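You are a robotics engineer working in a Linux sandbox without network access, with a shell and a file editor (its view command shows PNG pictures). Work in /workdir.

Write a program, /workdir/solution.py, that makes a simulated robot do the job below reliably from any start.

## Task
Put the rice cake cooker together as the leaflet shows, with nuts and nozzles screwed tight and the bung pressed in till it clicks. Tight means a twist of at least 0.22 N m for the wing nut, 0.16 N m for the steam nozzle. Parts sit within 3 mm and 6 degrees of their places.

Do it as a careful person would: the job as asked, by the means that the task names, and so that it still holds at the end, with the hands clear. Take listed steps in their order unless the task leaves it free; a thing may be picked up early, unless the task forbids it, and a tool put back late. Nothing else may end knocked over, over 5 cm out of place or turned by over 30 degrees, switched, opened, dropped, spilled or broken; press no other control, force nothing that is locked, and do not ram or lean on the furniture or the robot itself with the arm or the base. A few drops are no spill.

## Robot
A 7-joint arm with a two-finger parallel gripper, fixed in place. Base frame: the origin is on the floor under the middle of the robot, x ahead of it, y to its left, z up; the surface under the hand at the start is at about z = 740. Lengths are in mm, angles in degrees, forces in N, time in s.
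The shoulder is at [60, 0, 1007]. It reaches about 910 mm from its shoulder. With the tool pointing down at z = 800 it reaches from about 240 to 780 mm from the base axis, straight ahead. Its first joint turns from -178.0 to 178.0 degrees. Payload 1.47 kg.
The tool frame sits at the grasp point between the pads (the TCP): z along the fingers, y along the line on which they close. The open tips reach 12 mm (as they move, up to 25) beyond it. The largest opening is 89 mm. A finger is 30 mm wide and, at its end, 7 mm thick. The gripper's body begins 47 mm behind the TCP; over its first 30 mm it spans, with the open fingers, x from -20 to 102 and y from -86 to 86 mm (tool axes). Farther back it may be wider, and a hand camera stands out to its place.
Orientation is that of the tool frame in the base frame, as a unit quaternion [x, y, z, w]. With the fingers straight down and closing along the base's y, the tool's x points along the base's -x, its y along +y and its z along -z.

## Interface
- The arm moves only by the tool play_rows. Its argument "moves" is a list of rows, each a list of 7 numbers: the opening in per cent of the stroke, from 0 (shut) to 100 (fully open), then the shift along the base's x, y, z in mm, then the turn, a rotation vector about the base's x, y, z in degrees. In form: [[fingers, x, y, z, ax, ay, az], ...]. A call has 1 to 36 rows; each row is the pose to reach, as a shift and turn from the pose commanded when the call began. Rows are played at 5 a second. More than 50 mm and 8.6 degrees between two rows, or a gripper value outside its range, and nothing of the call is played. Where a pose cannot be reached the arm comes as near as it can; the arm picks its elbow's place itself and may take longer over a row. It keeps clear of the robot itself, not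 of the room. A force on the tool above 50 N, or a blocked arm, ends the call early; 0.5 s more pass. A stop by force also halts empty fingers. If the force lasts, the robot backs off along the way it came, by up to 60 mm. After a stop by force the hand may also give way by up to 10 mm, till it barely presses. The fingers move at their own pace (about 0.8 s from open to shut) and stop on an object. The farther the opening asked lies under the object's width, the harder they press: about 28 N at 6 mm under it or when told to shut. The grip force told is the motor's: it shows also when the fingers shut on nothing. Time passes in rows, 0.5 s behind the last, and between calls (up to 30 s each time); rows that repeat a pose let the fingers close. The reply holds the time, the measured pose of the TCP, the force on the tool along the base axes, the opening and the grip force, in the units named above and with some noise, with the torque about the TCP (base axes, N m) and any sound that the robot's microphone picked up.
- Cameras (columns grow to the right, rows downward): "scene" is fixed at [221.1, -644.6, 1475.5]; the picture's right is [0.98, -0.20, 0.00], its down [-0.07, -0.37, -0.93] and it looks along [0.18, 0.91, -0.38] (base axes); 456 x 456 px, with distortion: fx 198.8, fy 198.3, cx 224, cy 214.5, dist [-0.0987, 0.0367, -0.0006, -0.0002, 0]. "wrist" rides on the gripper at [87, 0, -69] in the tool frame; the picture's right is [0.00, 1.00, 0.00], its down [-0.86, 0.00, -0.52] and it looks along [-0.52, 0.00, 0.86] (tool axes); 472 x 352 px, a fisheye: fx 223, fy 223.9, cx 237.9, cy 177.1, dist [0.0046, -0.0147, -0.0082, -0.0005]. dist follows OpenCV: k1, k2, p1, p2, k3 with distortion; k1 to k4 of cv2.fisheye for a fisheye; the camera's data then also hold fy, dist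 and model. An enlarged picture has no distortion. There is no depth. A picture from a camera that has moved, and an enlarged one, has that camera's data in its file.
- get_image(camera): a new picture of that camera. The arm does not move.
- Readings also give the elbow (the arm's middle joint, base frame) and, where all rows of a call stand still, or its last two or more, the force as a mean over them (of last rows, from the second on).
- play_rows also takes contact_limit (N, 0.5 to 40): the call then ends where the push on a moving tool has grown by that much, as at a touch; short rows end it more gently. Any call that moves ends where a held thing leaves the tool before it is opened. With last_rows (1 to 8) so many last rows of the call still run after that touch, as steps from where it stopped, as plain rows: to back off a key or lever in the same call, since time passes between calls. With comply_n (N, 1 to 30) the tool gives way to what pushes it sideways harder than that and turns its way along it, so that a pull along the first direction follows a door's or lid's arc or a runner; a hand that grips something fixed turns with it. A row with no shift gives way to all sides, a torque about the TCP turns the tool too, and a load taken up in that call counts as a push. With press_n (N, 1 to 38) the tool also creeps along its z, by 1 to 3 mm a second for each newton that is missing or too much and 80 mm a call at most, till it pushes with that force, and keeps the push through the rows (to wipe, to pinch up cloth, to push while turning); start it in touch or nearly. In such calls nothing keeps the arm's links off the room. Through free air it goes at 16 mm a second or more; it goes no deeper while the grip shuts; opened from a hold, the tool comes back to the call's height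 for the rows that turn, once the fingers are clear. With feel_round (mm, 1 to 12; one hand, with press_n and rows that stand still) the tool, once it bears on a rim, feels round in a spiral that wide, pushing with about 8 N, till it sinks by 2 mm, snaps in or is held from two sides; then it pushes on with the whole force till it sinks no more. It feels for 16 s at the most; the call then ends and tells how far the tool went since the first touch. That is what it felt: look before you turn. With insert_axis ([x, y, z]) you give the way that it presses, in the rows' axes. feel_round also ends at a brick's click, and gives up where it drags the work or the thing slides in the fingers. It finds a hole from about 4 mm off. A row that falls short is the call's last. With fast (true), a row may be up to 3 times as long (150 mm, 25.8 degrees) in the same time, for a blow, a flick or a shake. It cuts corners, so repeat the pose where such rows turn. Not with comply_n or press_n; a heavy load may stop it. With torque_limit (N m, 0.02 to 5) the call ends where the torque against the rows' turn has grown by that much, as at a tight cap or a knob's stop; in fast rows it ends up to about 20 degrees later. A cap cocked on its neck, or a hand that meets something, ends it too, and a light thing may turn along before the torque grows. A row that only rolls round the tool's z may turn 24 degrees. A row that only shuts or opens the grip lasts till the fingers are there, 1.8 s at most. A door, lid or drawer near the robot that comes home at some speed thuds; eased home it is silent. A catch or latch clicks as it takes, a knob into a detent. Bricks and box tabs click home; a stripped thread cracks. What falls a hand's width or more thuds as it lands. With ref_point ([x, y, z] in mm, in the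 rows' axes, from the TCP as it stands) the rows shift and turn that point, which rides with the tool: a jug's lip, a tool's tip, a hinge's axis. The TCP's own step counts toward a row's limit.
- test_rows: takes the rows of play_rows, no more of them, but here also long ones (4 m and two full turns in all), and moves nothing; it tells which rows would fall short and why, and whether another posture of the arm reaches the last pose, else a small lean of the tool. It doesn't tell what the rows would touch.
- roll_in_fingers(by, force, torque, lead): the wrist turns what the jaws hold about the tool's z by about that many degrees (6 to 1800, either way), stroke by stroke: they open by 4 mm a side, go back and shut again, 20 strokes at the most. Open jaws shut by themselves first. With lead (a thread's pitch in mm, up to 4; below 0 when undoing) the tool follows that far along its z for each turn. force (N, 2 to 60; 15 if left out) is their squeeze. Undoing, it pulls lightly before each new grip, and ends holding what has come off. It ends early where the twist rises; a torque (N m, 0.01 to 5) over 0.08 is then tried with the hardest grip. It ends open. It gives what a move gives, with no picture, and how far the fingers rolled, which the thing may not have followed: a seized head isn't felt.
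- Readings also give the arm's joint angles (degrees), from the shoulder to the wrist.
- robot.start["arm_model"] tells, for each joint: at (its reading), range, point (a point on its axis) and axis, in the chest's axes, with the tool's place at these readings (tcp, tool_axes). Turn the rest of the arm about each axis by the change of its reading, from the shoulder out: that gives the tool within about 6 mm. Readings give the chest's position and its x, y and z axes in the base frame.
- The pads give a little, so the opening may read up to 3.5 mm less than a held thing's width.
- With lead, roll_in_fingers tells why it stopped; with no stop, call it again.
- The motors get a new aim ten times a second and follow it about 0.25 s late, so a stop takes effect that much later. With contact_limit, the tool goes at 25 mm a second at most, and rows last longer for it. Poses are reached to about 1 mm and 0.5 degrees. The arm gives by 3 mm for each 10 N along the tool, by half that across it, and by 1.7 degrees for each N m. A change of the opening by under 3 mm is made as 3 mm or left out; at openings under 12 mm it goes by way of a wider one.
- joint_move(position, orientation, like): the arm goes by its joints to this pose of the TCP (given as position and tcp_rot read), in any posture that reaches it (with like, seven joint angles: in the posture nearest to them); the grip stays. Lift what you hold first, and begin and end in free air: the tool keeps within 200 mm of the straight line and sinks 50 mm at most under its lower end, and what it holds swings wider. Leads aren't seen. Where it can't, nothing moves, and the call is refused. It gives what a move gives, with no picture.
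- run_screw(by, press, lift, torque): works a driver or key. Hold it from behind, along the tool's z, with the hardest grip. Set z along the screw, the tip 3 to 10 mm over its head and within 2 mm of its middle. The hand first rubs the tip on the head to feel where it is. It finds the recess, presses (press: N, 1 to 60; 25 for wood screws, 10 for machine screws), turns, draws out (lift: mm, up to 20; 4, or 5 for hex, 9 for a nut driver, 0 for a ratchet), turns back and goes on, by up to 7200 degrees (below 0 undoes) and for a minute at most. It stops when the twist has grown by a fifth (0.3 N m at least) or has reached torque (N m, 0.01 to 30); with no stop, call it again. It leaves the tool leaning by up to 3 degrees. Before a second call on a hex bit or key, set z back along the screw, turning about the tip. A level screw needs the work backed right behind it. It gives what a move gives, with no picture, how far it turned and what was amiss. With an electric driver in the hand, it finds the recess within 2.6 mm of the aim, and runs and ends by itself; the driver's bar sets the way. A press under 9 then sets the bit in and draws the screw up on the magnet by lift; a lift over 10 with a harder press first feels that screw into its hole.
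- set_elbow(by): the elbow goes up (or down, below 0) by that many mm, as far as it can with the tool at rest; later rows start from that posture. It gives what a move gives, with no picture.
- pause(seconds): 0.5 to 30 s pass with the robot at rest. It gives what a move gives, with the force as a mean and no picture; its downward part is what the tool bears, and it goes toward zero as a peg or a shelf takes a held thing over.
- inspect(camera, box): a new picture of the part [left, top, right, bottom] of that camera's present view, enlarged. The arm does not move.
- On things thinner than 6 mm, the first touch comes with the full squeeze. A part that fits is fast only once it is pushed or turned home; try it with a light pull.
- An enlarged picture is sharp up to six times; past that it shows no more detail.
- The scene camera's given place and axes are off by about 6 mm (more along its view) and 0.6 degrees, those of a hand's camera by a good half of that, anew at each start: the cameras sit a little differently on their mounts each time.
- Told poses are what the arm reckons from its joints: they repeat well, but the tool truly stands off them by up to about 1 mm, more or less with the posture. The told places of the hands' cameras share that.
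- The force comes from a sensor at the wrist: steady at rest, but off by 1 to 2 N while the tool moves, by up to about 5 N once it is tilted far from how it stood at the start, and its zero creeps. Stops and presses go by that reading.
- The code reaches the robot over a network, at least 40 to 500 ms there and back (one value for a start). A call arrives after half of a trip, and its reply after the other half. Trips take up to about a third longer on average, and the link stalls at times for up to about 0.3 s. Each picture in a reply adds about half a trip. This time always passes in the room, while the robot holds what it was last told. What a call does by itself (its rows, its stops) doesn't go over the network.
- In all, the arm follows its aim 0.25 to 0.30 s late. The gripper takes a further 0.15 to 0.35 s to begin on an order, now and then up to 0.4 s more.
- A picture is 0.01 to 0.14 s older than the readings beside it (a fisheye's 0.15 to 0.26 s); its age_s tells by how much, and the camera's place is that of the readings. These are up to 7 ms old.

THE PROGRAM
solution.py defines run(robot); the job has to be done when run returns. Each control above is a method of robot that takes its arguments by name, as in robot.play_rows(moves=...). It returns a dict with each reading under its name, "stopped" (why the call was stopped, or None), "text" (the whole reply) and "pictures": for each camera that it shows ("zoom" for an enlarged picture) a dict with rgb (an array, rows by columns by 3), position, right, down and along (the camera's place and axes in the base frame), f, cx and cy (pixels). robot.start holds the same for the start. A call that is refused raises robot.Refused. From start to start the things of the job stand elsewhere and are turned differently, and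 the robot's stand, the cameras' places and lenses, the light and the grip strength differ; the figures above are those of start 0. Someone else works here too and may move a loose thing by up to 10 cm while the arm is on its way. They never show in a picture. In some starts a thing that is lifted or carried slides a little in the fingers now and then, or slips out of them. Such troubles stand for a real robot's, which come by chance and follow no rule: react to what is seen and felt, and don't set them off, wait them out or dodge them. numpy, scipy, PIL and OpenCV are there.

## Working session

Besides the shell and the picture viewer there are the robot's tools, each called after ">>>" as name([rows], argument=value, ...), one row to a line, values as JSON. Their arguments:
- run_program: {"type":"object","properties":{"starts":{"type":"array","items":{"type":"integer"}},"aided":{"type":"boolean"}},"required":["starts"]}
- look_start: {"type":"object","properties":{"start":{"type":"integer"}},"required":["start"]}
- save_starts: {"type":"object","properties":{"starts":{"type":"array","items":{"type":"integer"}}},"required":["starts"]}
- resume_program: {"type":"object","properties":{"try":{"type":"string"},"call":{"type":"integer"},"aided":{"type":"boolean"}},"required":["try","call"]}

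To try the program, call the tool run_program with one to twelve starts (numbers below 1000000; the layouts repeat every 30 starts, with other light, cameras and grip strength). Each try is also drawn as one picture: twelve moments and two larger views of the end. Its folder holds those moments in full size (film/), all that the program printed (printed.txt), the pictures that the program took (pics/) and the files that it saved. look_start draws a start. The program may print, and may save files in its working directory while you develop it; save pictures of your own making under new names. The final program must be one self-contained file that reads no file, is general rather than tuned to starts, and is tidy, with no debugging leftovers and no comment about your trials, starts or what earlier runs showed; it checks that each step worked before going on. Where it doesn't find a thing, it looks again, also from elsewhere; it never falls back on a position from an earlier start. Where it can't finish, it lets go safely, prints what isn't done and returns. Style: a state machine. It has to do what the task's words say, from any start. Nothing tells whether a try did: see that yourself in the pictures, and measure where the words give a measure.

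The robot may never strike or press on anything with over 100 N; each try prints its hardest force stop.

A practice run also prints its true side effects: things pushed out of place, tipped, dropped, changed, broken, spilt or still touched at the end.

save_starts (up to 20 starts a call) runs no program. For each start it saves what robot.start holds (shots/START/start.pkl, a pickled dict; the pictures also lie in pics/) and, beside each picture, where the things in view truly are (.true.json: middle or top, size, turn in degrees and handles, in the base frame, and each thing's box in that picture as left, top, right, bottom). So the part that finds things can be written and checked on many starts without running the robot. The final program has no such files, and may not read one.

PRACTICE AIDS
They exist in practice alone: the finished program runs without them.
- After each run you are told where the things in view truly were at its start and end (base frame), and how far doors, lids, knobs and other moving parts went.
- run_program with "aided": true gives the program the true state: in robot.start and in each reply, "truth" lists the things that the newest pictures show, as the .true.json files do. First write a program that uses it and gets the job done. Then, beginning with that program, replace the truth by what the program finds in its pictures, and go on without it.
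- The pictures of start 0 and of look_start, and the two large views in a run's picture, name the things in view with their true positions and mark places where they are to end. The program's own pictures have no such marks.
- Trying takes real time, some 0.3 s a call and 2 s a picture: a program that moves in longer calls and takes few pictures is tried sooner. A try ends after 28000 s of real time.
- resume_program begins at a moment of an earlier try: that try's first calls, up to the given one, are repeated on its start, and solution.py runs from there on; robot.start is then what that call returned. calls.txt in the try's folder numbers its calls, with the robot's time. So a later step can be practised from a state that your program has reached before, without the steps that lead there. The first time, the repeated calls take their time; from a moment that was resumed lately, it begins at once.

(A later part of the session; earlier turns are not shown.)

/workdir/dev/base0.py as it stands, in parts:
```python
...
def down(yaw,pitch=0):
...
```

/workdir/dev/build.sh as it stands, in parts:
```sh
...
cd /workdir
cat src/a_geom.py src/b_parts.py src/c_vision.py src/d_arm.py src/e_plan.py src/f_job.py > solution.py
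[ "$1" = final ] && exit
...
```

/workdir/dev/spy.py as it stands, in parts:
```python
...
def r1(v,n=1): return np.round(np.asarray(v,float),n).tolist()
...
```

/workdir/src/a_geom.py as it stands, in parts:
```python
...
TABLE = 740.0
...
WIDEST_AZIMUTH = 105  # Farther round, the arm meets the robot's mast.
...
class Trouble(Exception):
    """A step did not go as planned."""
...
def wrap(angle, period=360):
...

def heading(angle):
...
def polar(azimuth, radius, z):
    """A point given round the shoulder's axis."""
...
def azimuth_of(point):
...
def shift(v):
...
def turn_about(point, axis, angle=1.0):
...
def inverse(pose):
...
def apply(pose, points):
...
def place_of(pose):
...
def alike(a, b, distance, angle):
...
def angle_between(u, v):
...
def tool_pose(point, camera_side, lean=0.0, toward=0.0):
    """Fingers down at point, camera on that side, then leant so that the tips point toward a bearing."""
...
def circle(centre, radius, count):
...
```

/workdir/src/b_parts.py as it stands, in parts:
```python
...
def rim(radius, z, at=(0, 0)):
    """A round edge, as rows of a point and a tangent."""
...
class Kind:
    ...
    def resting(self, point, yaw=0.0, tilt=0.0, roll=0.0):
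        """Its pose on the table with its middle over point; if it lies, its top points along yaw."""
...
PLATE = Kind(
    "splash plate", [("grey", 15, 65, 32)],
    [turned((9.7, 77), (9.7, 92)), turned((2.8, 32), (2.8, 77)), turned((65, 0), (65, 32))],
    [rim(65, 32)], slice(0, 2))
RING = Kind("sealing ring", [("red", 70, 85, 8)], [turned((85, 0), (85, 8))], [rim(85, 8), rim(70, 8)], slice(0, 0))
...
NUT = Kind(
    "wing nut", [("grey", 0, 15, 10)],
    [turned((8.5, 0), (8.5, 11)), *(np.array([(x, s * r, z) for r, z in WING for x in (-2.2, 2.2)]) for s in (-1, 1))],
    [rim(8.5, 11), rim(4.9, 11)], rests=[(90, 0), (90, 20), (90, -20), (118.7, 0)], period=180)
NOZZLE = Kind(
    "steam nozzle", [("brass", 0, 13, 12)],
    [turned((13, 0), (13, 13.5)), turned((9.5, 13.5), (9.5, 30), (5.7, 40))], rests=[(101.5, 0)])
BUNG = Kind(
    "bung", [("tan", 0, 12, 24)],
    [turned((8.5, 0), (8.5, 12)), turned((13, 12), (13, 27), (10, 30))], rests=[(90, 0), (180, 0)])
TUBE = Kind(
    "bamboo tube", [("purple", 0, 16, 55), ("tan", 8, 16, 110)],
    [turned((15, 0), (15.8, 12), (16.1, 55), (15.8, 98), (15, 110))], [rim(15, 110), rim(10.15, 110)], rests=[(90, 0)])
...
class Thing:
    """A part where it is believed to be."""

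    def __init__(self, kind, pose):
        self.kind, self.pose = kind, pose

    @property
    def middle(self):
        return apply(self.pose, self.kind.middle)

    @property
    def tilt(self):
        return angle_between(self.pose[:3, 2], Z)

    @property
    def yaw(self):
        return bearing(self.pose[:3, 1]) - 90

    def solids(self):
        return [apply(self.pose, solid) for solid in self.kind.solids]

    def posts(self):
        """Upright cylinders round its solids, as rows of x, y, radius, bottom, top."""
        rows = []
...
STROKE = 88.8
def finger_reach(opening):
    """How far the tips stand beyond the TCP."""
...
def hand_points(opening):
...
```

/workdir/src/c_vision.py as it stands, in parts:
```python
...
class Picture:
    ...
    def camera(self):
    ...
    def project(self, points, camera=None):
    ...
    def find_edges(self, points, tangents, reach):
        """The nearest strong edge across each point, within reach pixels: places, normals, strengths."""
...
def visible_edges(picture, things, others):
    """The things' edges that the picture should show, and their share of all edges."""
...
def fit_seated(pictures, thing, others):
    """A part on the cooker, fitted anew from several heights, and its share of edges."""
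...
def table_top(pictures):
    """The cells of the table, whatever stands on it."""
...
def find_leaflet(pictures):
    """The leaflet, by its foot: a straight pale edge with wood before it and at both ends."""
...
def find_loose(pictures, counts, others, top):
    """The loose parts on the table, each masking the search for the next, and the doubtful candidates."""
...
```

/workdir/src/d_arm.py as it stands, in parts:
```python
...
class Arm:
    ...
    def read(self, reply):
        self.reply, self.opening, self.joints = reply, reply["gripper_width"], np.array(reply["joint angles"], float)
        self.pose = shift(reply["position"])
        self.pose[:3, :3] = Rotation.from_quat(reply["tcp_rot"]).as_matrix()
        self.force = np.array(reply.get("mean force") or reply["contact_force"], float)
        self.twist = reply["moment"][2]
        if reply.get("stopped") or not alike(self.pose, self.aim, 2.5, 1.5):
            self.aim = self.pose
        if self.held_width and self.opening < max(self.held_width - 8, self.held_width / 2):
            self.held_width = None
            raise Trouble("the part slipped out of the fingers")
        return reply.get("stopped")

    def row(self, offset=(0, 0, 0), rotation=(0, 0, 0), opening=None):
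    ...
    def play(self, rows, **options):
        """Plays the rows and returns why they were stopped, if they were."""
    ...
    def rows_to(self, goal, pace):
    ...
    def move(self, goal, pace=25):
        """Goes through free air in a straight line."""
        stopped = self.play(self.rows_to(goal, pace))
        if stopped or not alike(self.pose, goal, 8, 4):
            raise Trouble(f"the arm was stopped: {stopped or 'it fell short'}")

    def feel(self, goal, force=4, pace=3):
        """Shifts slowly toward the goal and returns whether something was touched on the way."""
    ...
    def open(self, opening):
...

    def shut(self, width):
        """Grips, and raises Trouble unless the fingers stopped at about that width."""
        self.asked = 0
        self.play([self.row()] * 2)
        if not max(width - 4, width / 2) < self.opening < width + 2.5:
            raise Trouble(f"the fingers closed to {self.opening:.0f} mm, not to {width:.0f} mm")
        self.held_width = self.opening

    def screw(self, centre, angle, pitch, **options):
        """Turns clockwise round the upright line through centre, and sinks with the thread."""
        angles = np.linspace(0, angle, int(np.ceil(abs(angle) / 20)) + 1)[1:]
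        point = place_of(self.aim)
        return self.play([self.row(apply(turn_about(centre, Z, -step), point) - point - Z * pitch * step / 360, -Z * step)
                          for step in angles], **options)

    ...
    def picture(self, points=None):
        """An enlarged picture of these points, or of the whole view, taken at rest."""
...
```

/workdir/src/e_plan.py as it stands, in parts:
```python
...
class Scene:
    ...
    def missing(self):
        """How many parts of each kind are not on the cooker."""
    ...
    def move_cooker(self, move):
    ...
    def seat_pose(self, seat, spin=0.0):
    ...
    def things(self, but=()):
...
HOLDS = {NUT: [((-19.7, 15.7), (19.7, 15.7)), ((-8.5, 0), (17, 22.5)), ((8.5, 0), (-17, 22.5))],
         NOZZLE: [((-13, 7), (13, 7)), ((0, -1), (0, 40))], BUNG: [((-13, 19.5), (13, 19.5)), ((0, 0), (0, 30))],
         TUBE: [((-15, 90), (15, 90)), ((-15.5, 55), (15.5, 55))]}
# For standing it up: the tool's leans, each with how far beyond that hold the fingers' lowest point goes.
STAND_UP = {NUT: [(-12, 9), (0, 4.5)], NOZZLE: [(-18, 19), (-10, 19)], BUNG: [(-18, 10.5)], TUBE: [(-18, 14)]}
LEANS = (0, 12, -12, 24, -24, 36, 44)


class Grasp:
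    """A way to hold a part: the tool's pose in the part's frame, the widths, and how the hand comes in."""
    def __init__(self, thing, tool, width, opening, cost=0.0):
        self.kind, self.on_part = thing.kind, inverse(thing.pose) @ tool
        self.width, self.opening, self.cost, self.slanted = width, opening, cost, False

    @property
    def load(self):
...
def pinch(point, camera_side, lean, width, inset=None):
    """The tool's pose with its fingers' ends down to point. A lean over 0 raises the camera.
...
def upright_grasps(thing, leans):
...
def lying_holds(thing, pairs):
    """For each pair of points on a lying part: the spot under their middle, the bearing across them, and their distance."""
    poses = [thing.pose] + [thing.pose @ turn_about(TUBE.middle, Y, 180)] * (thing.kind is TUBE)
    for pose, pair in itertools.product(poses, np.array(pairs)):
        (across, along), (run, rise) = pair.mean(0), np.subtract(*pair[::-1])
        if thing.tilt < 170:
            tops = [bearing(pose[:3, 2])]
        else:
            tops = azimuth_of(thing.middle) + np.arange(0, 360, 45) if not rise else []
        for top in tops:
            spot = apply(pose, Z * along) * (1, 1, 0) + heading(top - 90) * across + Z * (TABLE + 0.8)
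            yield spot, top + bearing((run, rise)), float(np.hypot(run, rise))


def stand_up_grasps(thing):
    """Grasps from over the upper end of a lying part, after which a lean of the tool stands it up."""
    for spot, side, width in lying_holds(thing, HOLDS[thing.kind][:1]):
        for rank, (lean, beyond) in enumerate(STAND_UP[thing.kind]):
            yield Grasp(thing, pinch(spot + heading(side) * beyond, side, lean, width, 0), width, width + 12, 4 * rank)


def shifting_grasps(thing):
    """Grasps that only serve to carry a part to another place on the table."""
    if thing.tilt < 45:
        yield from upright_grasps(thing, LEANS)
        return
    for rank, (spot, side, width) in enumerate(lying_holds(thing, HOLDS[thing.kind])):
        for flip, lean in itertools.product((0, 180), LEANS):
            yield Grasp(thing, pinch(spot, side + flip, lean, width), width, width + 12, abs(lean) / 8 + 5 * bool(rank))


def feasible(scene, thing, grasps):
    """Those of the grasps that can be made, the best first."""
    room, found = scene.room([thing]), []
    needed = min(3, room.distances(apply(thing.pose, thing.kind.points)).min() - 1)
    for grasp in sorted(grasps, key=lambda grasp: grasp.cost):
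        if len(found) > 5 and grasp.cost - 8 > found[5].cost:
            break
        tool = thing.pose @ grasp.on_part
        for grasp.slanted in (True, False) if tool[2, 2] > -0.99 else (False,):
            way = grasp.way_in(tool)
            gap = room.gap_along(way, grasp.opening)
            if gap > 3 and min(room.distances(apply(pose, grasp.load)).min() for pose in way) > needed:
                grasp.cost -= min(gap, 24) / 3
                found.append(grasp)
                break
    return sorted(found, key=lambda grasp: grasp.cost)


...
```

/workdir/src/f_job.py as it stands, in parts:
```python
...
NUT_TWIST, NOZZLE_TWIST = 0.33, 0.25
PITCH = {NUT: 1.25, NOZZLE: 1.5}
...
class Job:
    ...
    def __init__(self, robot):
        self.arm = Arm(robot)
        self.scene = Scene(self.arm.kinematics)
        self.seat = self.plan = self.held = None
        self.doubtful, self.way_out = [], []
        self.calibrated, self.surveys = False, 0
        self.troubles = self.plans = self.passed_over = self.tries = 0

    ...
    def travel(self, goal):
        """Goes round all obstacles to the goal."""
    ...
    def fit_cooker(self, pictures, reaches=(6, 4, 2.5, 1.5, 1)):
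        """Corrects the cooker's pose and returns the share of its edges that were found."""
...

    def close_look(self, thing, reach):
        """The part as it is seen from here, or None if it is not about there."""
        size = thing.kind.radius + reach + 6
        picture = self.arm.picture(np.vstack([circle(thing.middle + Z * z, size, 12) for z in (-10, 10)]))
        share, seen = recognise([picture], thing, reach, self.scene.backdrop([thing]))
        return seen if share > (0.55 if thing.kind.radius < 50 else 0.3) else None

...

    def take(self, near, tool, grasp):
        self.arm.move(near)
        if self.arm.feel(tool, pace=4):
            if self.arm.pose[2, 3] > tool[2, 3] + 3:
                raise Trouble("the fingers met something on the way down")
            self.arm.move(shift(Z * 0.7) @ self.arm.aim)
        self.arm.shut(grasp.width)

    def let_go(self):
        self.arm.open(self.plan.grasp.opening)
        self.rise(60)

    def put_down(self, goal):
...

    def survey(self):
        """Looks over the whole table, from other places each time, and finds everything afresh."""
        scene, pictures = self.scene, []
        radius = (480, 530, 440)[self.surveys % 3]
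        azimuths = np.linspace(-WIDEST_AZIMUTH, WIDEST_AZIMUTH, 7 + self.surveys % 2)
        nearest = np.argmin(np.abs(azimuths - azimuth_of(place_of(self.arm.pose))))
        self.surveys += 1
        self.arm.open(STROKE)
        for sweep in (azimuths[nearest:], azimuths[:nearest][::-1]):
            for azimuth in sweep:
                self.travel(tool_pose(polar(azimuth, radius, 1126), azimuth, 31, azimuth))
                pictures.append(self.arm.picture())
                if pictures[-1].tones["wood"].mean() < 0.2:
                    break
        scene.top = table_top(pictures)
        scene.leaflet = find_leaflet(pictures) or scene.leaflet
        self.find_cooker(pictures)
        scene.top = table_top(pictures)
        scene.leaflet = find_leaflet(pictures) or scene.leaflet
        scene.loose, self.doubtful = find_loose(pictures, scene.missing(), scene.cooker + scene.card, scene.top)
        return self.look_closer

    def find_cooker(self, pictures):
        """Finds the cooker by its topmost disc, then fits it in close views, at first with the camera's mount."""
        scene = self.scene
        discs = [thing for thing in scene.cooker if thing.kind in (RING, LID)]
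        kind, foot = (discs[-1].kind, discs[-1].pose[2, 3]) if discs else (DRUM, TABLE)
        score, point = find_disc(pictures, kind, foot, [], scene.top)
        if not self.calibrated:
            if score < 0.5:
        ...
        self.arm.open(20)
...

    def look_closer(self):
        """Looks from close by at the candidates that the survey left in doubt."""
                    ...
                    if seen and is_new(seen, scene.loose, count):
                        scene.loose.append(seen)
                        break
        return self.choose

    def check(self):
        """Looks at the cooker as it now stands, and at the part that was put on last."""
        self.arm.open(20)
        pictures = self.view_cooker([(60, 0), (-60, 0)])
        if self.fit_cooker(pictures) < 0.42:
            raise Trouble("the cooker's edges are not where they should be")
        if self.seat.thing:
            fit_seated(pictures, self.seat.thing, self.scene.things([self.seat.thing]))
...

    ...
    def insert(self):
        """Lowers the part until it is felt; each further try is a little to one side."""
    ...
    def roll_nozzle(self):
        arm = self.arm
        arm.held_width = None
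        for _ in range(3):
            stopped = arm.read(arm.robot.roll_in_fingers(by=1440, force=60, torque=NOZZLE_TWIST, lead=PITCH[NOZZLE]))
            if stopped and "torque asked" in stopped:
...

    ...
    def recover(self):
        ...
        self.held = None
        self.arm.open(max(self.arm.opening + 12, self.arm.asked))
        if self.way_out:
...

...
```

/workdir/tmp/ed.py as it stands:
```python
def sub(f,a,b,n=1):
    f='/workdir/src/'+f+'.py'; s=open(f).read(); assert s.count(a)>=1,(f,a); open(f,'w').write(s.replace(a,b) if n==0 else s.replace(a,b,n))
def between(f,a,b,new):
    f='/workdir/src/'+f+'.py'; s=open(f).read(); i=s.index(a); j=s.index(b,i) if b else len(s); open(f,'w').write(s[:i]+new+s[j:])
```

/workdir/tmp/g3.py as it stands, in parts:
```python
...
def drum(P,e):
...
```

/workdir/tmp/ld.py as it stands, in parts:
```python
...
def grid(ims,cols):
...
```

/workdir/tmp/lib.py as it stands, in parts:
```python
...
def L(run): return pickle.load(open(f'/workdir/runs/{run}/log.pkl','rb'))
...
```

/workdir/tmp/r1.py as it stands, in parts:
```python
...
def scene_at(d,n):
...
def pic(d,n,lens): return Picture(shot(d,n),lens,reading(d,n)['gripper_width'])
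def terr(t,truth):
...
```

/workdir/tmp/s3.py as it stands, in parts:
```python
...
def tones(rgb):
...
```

```bash
cd /workdir
python3 - <<'E'
import sys; sys.path.insert(0,'tmp')
from ed import *
# arm
sub('d_arm','''        if reply.get("stopped") or not alike(self.pose, self.aim, 2.5, 1.5):
            self.aim = self.pose
        if self.held_width and self.opening < max(self.held_width - 8, self.held_width / 2):
            self.held_width = None
            raise Trouble("the part slipped out of the fingers")
        return reply.get("stopped")
''','''        stopped = reply.get("stopped")
        if stopped or not alike(self.pose, self.aim, 2.5 + max(0, np.linalg.norm(self.force) - 3), 1.5):
            self.aim = self.pose
        if self.held_width and (self.opening < min(self.held_width / 2, 10) or "left the tool" in str(stopped)):
            self.held_width = None
            raise Trouble("the part slipped out of the fingers")
        return stopped
''')
sub('d_arm','''        stopped = self.play(self.rows_to(goal, pace))
        if stopped or''','''        stopped = self.play(self.rows_to(goal, pace))
        if not stopped and not alike(self.pose, goal, 2.5, 1.5):
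            stopped = self.play(self.rows_to(goal, pace))
        if stopped or''')
between('d_arm','    def shut(self, width):','    def screw(','''    def shut(self, least, most):
        """Grips, and raises Trouble unless the fingers stopped between these widths."""
        self.asked = 0
        self.play([self.row()] * 2)
        if not least < self.opening < most:
            raise Trouble(f"the fingers closed to {self.opening:.0f} mm")
        self.held_width = self.opening

''')
# grasps
between('e_plan','# For standing it up:','LEANS = ','''# For standing it up: the tool's leans, each with how far beyond that hold the fingers' lowest point goes.
STAND_UP = {NUT: [(-12, 9), (0, 4.5)], NOZZLE: [(-18, 19), (-10, 19)], BUNG: [(-18, 10.5)], TUBE: [(-18, 14)]}
STAND_UP_ROLLED_NUT, STAND_UP_TIPPED_NUT = [(0, 4.5)], [(-26, 6), (-12, 9)]
''')
sub('e_plan','''        self.width, self.opening, self.cost, self.slanted = width, opening, cost, False
''','''        self.width, self.opening, self.cost, self.slanted = width, opening, cost, False
        self.widths = max(width - 4, width / 2), width + 2.5
''')
between('e_plan','def stand_up_grasps(thing):','def feasible(','''def stand_up_grasps(thing):
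    """Grasps from over the upper end of a lying part, after which a lean of the tool stands it up."""
    ways = STAND_UP[thing.kind]
    if thing.kind is NUT:
        ways = STAND_UP_TIPPED_NUT if thing.tilt > 105 else STAND_UP_ROLLED_NUT if thing.rolled else ways
    for spot, side, width in lying_holds(thing, HOLDS[thing.kind][:1]):
        for rank, (lean, beyond) in enumerate(ways):
            yield Grasp(thing, pinch(spot + heading(side) * beyond, side, lean, width, 0), width, width + 12, 4 * rank)


def shifting_grasps(thing):
    """Grasps that only serve to carry a part to another place on the table; skew jaws turn it as they shut."""
    if thing.tilt < 45:
        yield from upright_grasps(thing, LEANS)
        return
    for rank, (spot, side, width) in enumerate(lying_holds(thing, HOLDS[thing.kind])):
        for flip, lean, skew in itertools.product((0, 180), LEANS, (0, 18, -18, 36, -36)):
            awkward = bool(rank) != bool(thing.rolled and lean)
            grasp = Grasp(thing, pinch(spot, side + flip + skew, lean, width), width, round(width + 12 + abs(skew) / 2),
                          abs(lean) / 8 + 5 * awkward + 10 * bool(skew) + abs(skew) / 4)
            grasp.widths = 12, grasp.opening - 3
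            yield grasp


''')
sub('b_parts','''    def solids(self):
        return [apply(self.pose, solid) for solid in self.kind.solids]

    def posts(self):
        """Upright''','''    @property
    def rolled(self):
        """Whether it lies with one wing down."""
        return self.kind is NUT and abs(self.pose[2, 1]) > 0.15

    def solids(self):
        return [apply(self.pose, solid) for solid in self.kind.solids]

    def posts(self):
        """Upright''')
sub('e_plan','TABLE + 0.8)','TABLE + 0.5)')
# job
between('f_job','    def take(self','    def let_go(','''    def take(self, near, tool, grasp):
        """Feels its way down and grips. For a grip right over the table, the table itself is felt for."""
        open_gap, shut_gap = (apply(tool, hand_points(width))[:, 2].min() - TABLE for width in (grasp.opening, grasp.width))
        deeper = open_gap * (shut_gap < 1)
        self.arm.move(near)
        if self.arm.feel(shift(Z * -(deeper + 2 * bool(deeper))) @ tool, force=3):
            if self.arm.pose[2, 3] > tool[2, 3] - deeper + 3:
                raise Trouble("the fingers met something on the way down")
            self.arm.move(shift(Z * (open_gap - shut_gap + 0.3)) @ self.arm.aim)
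        self.arm.shut(*grasp.widths)

''')
sub('f_job','''        arm.held_width = None
        for _ in range(3):''','''        arm.held_width = None
        arm.read(arm.robot.roll_in_fingers(by=400, force=60, torque=NOZZLE_TWIST, lead=PITCH[NOZZLE]))
        for _ in range(2):''')
sub('f_job','self.arm.open(max(self.arm.opening + 12, self.arm.asked))','self.arm.open(max(self.arm.opening + 8, self.plan.grasp.opening if self.plan else 0))')
E
cat > tmp/u5.py <<'E'
exec(open('/workdir/tmp/lib.py').read())
for kind,tilt,roll in ((NUT,90,0),(NUT,90,20),(NUT,118.7,0),(NOZZLE,101.5,0),(BUNG,90,0),(BUNG,180,0),(TUBE,90,0)):
    t=Thing(kind,kind.resting([500,0,0],0,tilt,roll))
    for g in list(stand_up_grasps(t))[:2]:
        lean=72 if kind is TUBE else 62
        tool=tool_pose(np.zeros(3),0,lean,0); P=apply(tool,g.load); H=apply(tool,hand_points(g.width))
        T=t.pose@g.on_part
        holds=[apply(inverse(g.on_part),[0,a,b]) for a,b in HOLDS[kind][0]]
        print(kind.name,tilt,roll,'lean %.0f'%angle_between(T[:3,2],-Z),'residual %.0f'%angle_between((tool@inverse(g.on_part))[:3,2],Z),'drop %.1f'%(P[:,2].min()-H[:,2].min()),'holds in pad (x, depth)',[(round(h[0],1),round(finger_reach(g.width)-h[2],1)) for h in holds])
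E
python3 tmp/u5.py
```

```text
wing nut 90 0 lean 12 residual 16 drop 2.6 holds in pad (x, depth) [(np.float64(4.5), np.float64(6.0)), (np.float64(4.5), np.float64(6.0))]
wing nut 90 0 lean 0 residual 28 drop -4.8 holds in pad (x, depth) [(np.float64(-4.5), np.float64(8.0)), (np.float64(-4.5), np.float64(8.0))]
wing nut 90 20 lean 0 residual 28 drop -4.7 holds in pad (x, depth) [(np.float64(-4.5), np.float64(1.6)), (np.float64(-4.5), np.float64(15.0))]
wing nut 118.7 0 lean 26 residual 31 drop 2.8 holds in pad (x, depth) [(np.float64(7.5), np.float64(1.6)), (np.float64(7.5), np.float64(1.6))]
wing nut 118.7 0 lean 12 residual 45 drop 2.0 holds in pad (x, depth) [(np.float64(5.2), np.float64(2.7)), (np.float64(5.2), np.float64(2.7))]
steam nozzle 101.5 0 lean 18 residual 21 drop -1.2 holds in pad (x, depth) [(np.float64(-7.3), np.float64(7.0)), (np.float64(-7.3), np.float64(7.0))]
steam nozzle 101.5 0 lean 10 residual 29 drop 0.1 holds in pad (x, depth) [(np.float64(-6.1), np.float64(10.0)), (np.float64(-6.1), np.float64(10.0))]
bung 90 0 lean 18 residual 10 drop -2.4 holds in pad (x, depth) [(np.float64(1.2), np.float64(8.6)), (np.float64(1.2), np.float64(8.6))]
bung 180 0 lean 18 residual 100 drop 3.8 holds in pad (x, depth) [(np.float64(1.9), np.float64(6.3)), (np.float64(1.9), np.float64(6.3))]
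bung 180 0 lean 18 residual 100 drop 3.9 holds in pad (x, depth) [(np.float64(-6.8), np.float64(3.4)), (np.float64(10.7), np.float64(9.1))]
bamboo tube 90 0 lean 18 residual 0 drop -67.2 holds in pad (x, depth) [(np.float64(-3.1), np.float64(10.5)), (np.float64(-3.1), np.float64(10.5))]
bamboo tube 90 0 lean 18 residual 180 drop -67.2 holds in pad (x, depth) [(np.float64(-69.7), np.float64(-11.1)), (np.float64(-69.7), np.float64(-11.1))]
```

```bash
cd /workdir; python3 - <<'E'
import sys; sys.path.insert(0,'tmp')
from ed import *
between('f_job','    def survey(self):','    def find_cooker(','''    def survey(self):
        """Looks over the whole table and finds the cooker afresh."""
        scene, self.sweeps = self.scene, 1
        self.pictures = self.sweep()
        scene.top = table_top(self.pictures)
        scene.leaflet = find_leaflet(self.pictures) or scene.leaflet
        self.find_cooker(self.pictures)
        return self.take_stock

    def take_stock(self):
        scene = self.scene
        scene.top = table_top(self.pictures)
        scene.leaflet = find_leaflet(self.pictures) or scene.leaflet
        scene.loose, self.doubtful = find_loose(self.pictures, scene.missing(), scene.cooker + scene.card, scene.top)
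        return self.look_closer

''')
s=open('src/f_job.py').read()
i=s.index('    def find_cooker('); j=s.index('    def look_closer(')
fc=s[i:j]; s=s[:i]+s[j:]
s=s.replace('    def close_look(self','''    def sweep(self):
        """Pictures of the whole table, from other places each time."""
        radius, pictures = (480, 420, 530)[self.surveys % 3], []
        azimuths = np.linspace(-WIDEST_AZIMUTH, WIDEST_AZIMUTH, 7 + self.surveys % 2)
        nearest = np.argmin(np.abs(azimuths - azimuth_of(place_of(self.arm.pose))))
        self.surveys += 1
        self.arm.open(STROKE)
        for half in (azimuths[nearest:], azimuths[:nearest][::-1]):
            for azimuth in half:
                self.travel(tool_pose(polar(azimuth, radius, 1126), azimuth, 31, azimuth))
                pictures.append(self.arm.picture())
                if pictures[-1].tones["wood"].mean() < 0.2:
                    break
        return pictures

'''+fc+'    def close_look(self')
open('src/f_job.py','w').write(s)
sub('f_job','''                        scene.loose.append(seen)
                        break
        return self.choose
''','''                        scene.loose.append(seen)
                        break
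        if len(scene.loose) < sum(scene.missing().values()) and self.sweeps < 2:
            self.pictures += self.sweep()
            self.sweeps += 1
            return self.take_stock
        return self.choose
''')
sub('f_job','''        self.doubtful, self.way_out = [], []
        self.calibrated, self.surveys = False, 0
''','''        self.pictures, self.doubtful, self.way_out = [], [], []
        self.calibrated, self.surveys, self.sweeps = False, 0, 0
''')
sub('f_job','''    def sweep(self):''','''    def fit_turned_cooker(self, pictures):
        """Fits the cooker from several clockwise turns round the present seat, as tightening may drag it along."""
        scene, fits = self.scene, []
        pivot, before = place_of(scene.seat_pose(self.seat)), scene.drum.pose
        for angle in range(0, -25, -4) if self.seat.kind in PITCH else [0]:
            scene.move_cooker(turn_about(pivot, Z, angle) @ before @ inverse(scene.drum.pose))
            fits.append((self.fit_cooker(pictures), scene.drum.pose))
        share, pose = max(fits, key=first)
        scene.move_cooker(pose @ inverse(scene.drum.pose))
        return share

    def sweep(self):''')
sub('f_job','''        if self.fit_cooker(pictures) < 0.42:
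            raise Trouble("the cooker's edges are not where they should be")
        if self.seat.thing:''','''        if self.fit_turned_cooker(pictures) < 0.42:
            raise Trouble("the cooker's edges are not where they should be")
        if self.seat.thing:''')
E
cat > tmp/u6.py <<'E'
__name__='x'
exec(open('/workdir/tmp/r1.py').read())
class J(Job):
    def __init__(s): pass
for run in sys.argv[1:]:
  d=L(run); ks=sorted(d['states'])
  for k,k2 in zip(ks,ks[1:]+[len(d['log'])+d['n0']]):
    if d['states'][k][0]!='check': continue
    name,s,sc,lens=scene_at(d,k+1)
    ns=[n for n in range(k+1,k2+1) if d['log'][n-1-d['n0']][0]=='inspect']
    seat=sc.seats[s['seat']]
    if seat.kind not in (NOZZLE,TUBE,PLATE) or not ns: continue
    j=J(); j.scene=sc; j.seat=seat; j.held=None; j.calibrated=True
    P=[pic(d,n,lens) for n in ns]; t0=time.time(); sh=j.fit_turned_cooker(P)
    tr=d['log'][ns[-1]-1-d['n0']][2]['truth']; u=[u for u in tr if u['name']=='cooker drum'][0]
    a,seen=fit_seated(P,seat.thing,sc.things([seat.thing]))
    print(run[4:],ns[-1],seat.kind.name[-5:],'%.2f'%sh,np.round(apply(sc.drum.pose,[-3.2,0,60])-u['centre'],1)[:2],'%.1f'%wrap(sc.drum.yaw-u['yaw']),'%.1fs'%(time.time()-t0),'| seated %.2f'%a,np.round(seen.middle-seat.thing.middle,1),'tilt %.1f'%seen.tilt,terr(seat.thing,tr)[:20])
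E
python3 tmp/u6.py 035_start0 035_start3 035_start5
```

```text
start0 57 plate 0.70 [0.  0.9] -0.2 0.3s | seated 0.44 [10.  -0.2 14.5] tilt 15.1 err[-0.6 -0.3  0. ] 
start0 452 ozzle 0.59 [-0.9  0.8] -0.6 2.1s | seated 0.82 [-0.3 -0.1  0.2] tilt 1.0 err[0.2 0.4 0. ] yaw
start0 633 ozzle 0.56 [-1.5  1.1] 0.1 2.4s | seated 0.97 [-0.3 -2.3 -4.4] tilt 1.5 err[-0.3  0.4  0. ] 
start3 57 plate 0.67 [-1.1  0.5] 0.0 0.3s | seated 0.46 [0.1 0.  6.7] tilt 1.6 err[0.1 0.1 0. ] yaw
start3 465 ozzle 0.70 [ 0.  -0.1] -0.4 2.0s | seated 1.01 [-0.2  0.   0.1] tilt 0.6 err[0.  0.4 0. ] yaw
start3 538 ozzle 0.71 [-0.7  0.5] 0.2 2.3s | seated 1.00 [-0.2 -3.2 -6.1] tilt 2.4 err[0.  0.2 0. ] yaw
start3 643 ozzle 0.69 [0.1 0.1] 0.1 2.6s | seated 0.99 [-0.2 -0.1 -0.8] tilt 0.2 err[0.3 0.  0. ] yaw
start3 1002  tube 0.65 [-0.7  0.2] 0.0 0.7s | seated 0.61 [1.2 0.4 1.6] tilt 1.9 err[-5.9  6.5 -7. ] 
start3 1061  tube 0.59 [-0.6  0.3] 0.1 0.7s | seated 0.42 [1.4 0.5 5.7] tilt 2.9 err[-6.2 10.5 -9. ] 
start3 1239  tube 0.69 [-0.7  0.5] 0.3 0.7s | seated 0.90 [ 0.1 -0.3 -0.6] tilt 0.3 err[-0.5  1.   0. ] 
start5 57 plate 0.60 [-0.7  0.3] 0.5 0.3s | seated 0.50 [3.9 0.7 5.4] tilt 4.9 err[-1.4  0.1  0. ] 
start5 486 ozzle 0.73 [-0.1  1.6] -0.1 2.2s | seated 1.01 [-0.1  0.4  0.5] tilt 0.1 err[-0.   0.2  0. ] 
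start5 558 ozzle 0.68 [0.1 1.4] 0.0 2.5s | seated 0.93 [ 0.7 -1.2 -2.2] tilt 1.8 err[-1.2  0.5  0. ] 
start5 694 ozzle 0.68 [-0.2  1.9] 0.1 2.6s | seated 1.03 [-0.1  0.   0.4] tilt 0.2 err[-0.2  0.6  0. ] 
start5 760  tube 0.76 [-0.2  1.7] 0.3 0.6s | seated 1.01 [0.1 0.3 0.1] tilt 0.2 err[ 0.  -0.3  0. ] 
start5 804  tube 0.70 [-0.3  1.7] 0.3 0.6s | seated 0.90 [-0.7  1.1  2.1] tilt 0.1 err[-1.1 -0.   0. ] 
```

```bash
cd /workdir; python3 tmp/pv.py 3 420 035_start3:999,1002,1058,1061,1236,1239; python3 - <<'E'
import pickle
d=pickle.load(open('/workdir/runs/035_start3/log.pkl','rb'))
for n in (999,1002,1058,1061,1239): print(n,[(u['centre'],u['tilt']) for u in d['log'][n-1][2]['truth'] if 'tube' in u['name']])
E
```

```text
999 [([109.0, 523.0, 795.0], 0), ([108.0, 675.0, 795.0], 0), ([462.0, 378.0, 947.0], 9)]
1002 [([109.0, 523.0, 795.0], 0), ([108.0, 675.0, 795.0], 0), ([462.0, 378.0, 947.0], 9)]
1058 [([435.0, 416.0, 949.0], 13), ([108.0, 675.0, 795.0], 0), ([461.0, 378.0, 947.0], 9)]
1061 [([435.0, 416.0, 949.0], 13), ([108.0, 675.0, 795.0], 0), ([461.0, 378.0, 947.0], 9)]
1239 [([429.0, 426.0, 940.0], 0), ([484.0, 342.0, 940.0], 0), ([456.0, 385.0, 940.0], 0)]
```

View /workdir/tmp/a.png

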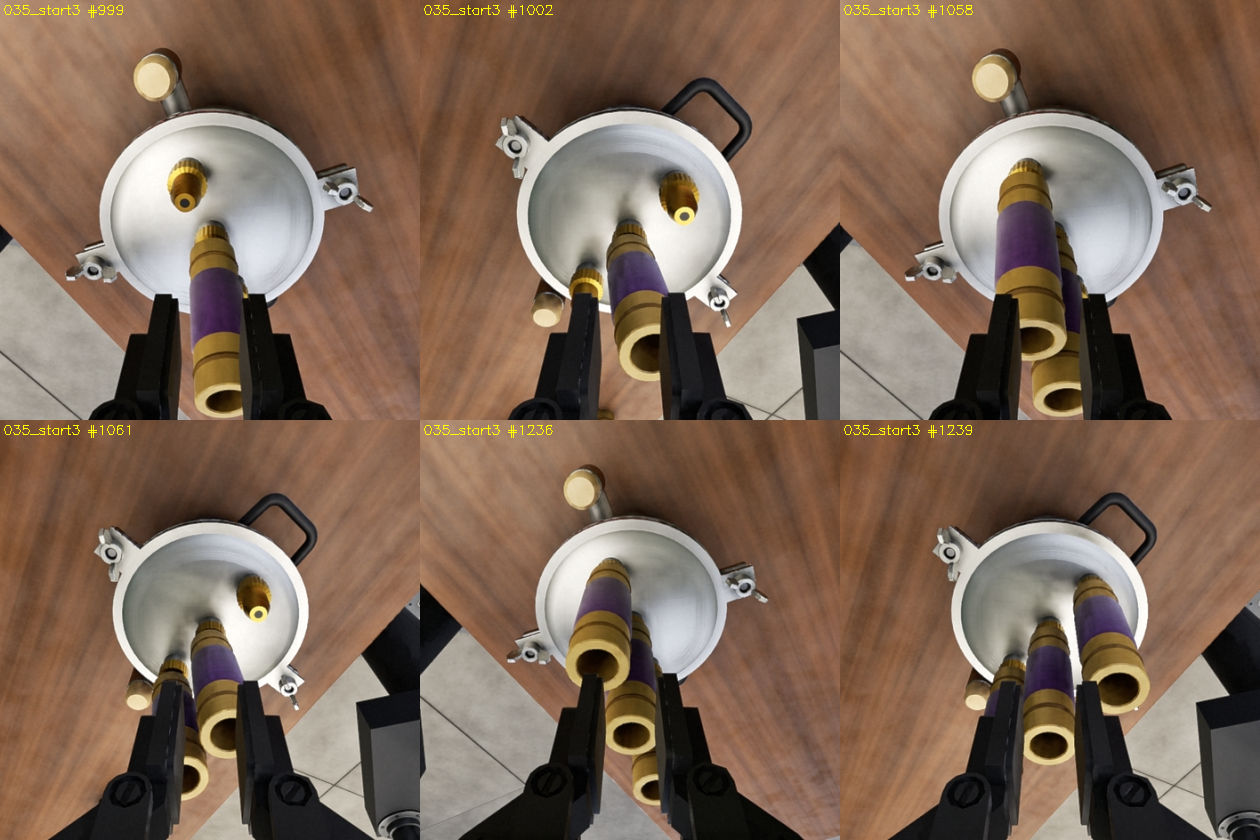

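```bash
cd /workdir; cat > tmp/u7.py <<'E'
__name__='x'
exec(open('/workdir/tmp/r1.py').read())
ims=[]
for run,ns in (('035_start0',(54,57)),('035_start3',(54,)),('035_start0',(82,85,109))):
  d=L(run)
  for n in ns:
    name,s,sc,lens=scene_at(d,n); p=pic(d,n,lens); t=sc.seats[s['seat']].thing
    im=cv2.resize(p.rgb[...,::-1],None,fx=2,fy=2,interpolation=cv2.INTER_CUBIC)
    e,_=visible_edges(p,[t],sc.things([t]))
    for u in p.project(e[:,:3]): cv2.circle(im,tuple(np.int32(np.round(u*2+0.5))),1,(0,255,0),-1)
    ims.append(im[200:744,200:744])
cv2.imwrite('/workdir/tmp/a.png',grid(ims,3))
E
python3 tmp/u7.py
```

```text
(no output)
```

View /workdir/tmp/a.png

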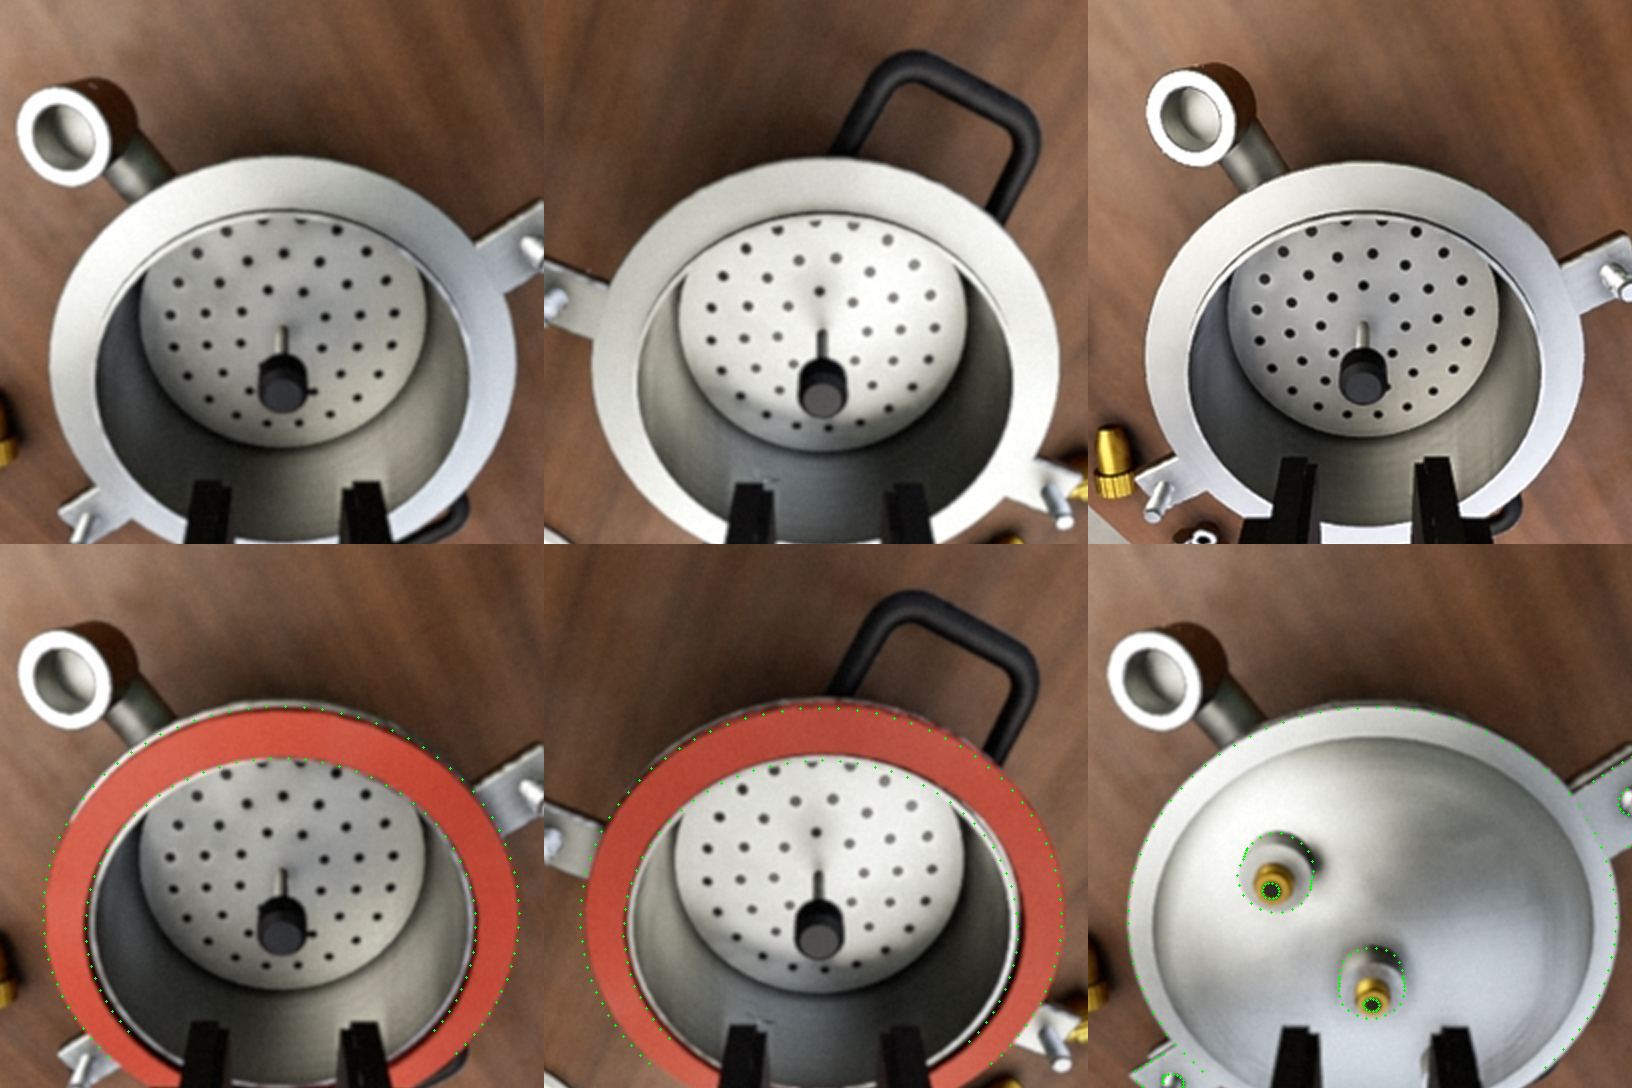

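```bash
cd /workdir; cat > tmp/u8.py <<'E'
__name__='x'
exec(open('/workdir/tmp/r1.py').read())
res={}
for run in ('035_start0','035_start1','035_start3','035_start5','035_start12','035_start18'):
  d=L(run)
  for n,(nm,kw,r) in enumerate(d['log'],1):
    if nm!='inspect' or n<40 or n>170: continue
    name,s,sc,lens=scene_at(d,n)
    if name not in('check','pick') or sc.seats[s['seat']].kind is not RING: continue
    p=pic(d,n,lens)
    t=sc.seats[1].thing if name=='check' else sc.things()[s['plan'][0]]
    if t is None or t.kind is not RING: continue
    out=[]
    for r0 in (85,70):
        e=rim(r0,8); pts=apply(t.pose,e[:,:3]); tg=e[:,3:]@t.pose[:3,:3].T
        f,nrm,st=p.find_edges(pts,tg,5); ok=(st>6)&(f>5).all(1)&(f<465).all(1); ok[ok]=p.fingers[f[ok,1].astype(int),f[ok,0].astype(int)]==0
        ray=np.c_[f,np.ones(len(f))]@(p.camera[:3,:3]@inverse(p.matrix)).T; eye=place_of(p.camera)
        q=(eye+ray*((pts[0,2]-eye[2])/ray[:,2:]))[ok,:2]
        sol=least_squares(lambda v:np.linalg.norm(q-v[:2],axis=1)-v[2],[*t.middle[:2],r0],loss='cauchy',f_scale=0.3).x
        out.append(f'{sol[2]:.2f} ({ok.sum()})')
    print(run[4:],n,name,*out)
E
python3 tmp/u8.py
```

```text
start0 61 pick 84.72 (85) 70.81 (71)
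start0 64 pick 84.71 (77) 70.11 (61)
start0 82 check 84.62 (74) 68.95 (63)
start0 85 check 84.52 (74) 69.09 (62)
start1 71 pick 84.77 (83) 71.12 (71)
start1 74 pick 85.09 (79) 71.10 (62)
start1 93 check 84.65 (75) 69.48 (60)
start1 96 check 84.96 (75) 69.08 (61)
start3 61 pick 84.37 (86) 70.78 (71)
start3 64 pick 84.20 (76) 70.38 (61)
start3 83 check 84.58 (74) 68.83 (60)
start3 86 check 84.66 (74) 69.03 (61)
start5 61 pick 84.69 (86) 71.14 (70)
start5 64 pick 84.73 (77) 70.88 (61)
start5 83 check 84.53 (73) 68.83 (60)
start5 86 check 84.73 (74) 68.95 (62)
start12 67 pick 84.31 (85) 70.68 (70)
start12 70 pick 84.44 (76) 70.27 (60)
start12 89 check 84.63 (73) 70.16 (61)
start12 92 check 84.64 (74) 68.99 (62)
start18 117 pick 84.68 (85) 70.99 (71)
start18 120 pick 84.64 (76) 70.66 (61)
start18 139 check 84.60 (74) 69.51 (61)
start18 142 check 84.71 (75) 69.00 (60)
```

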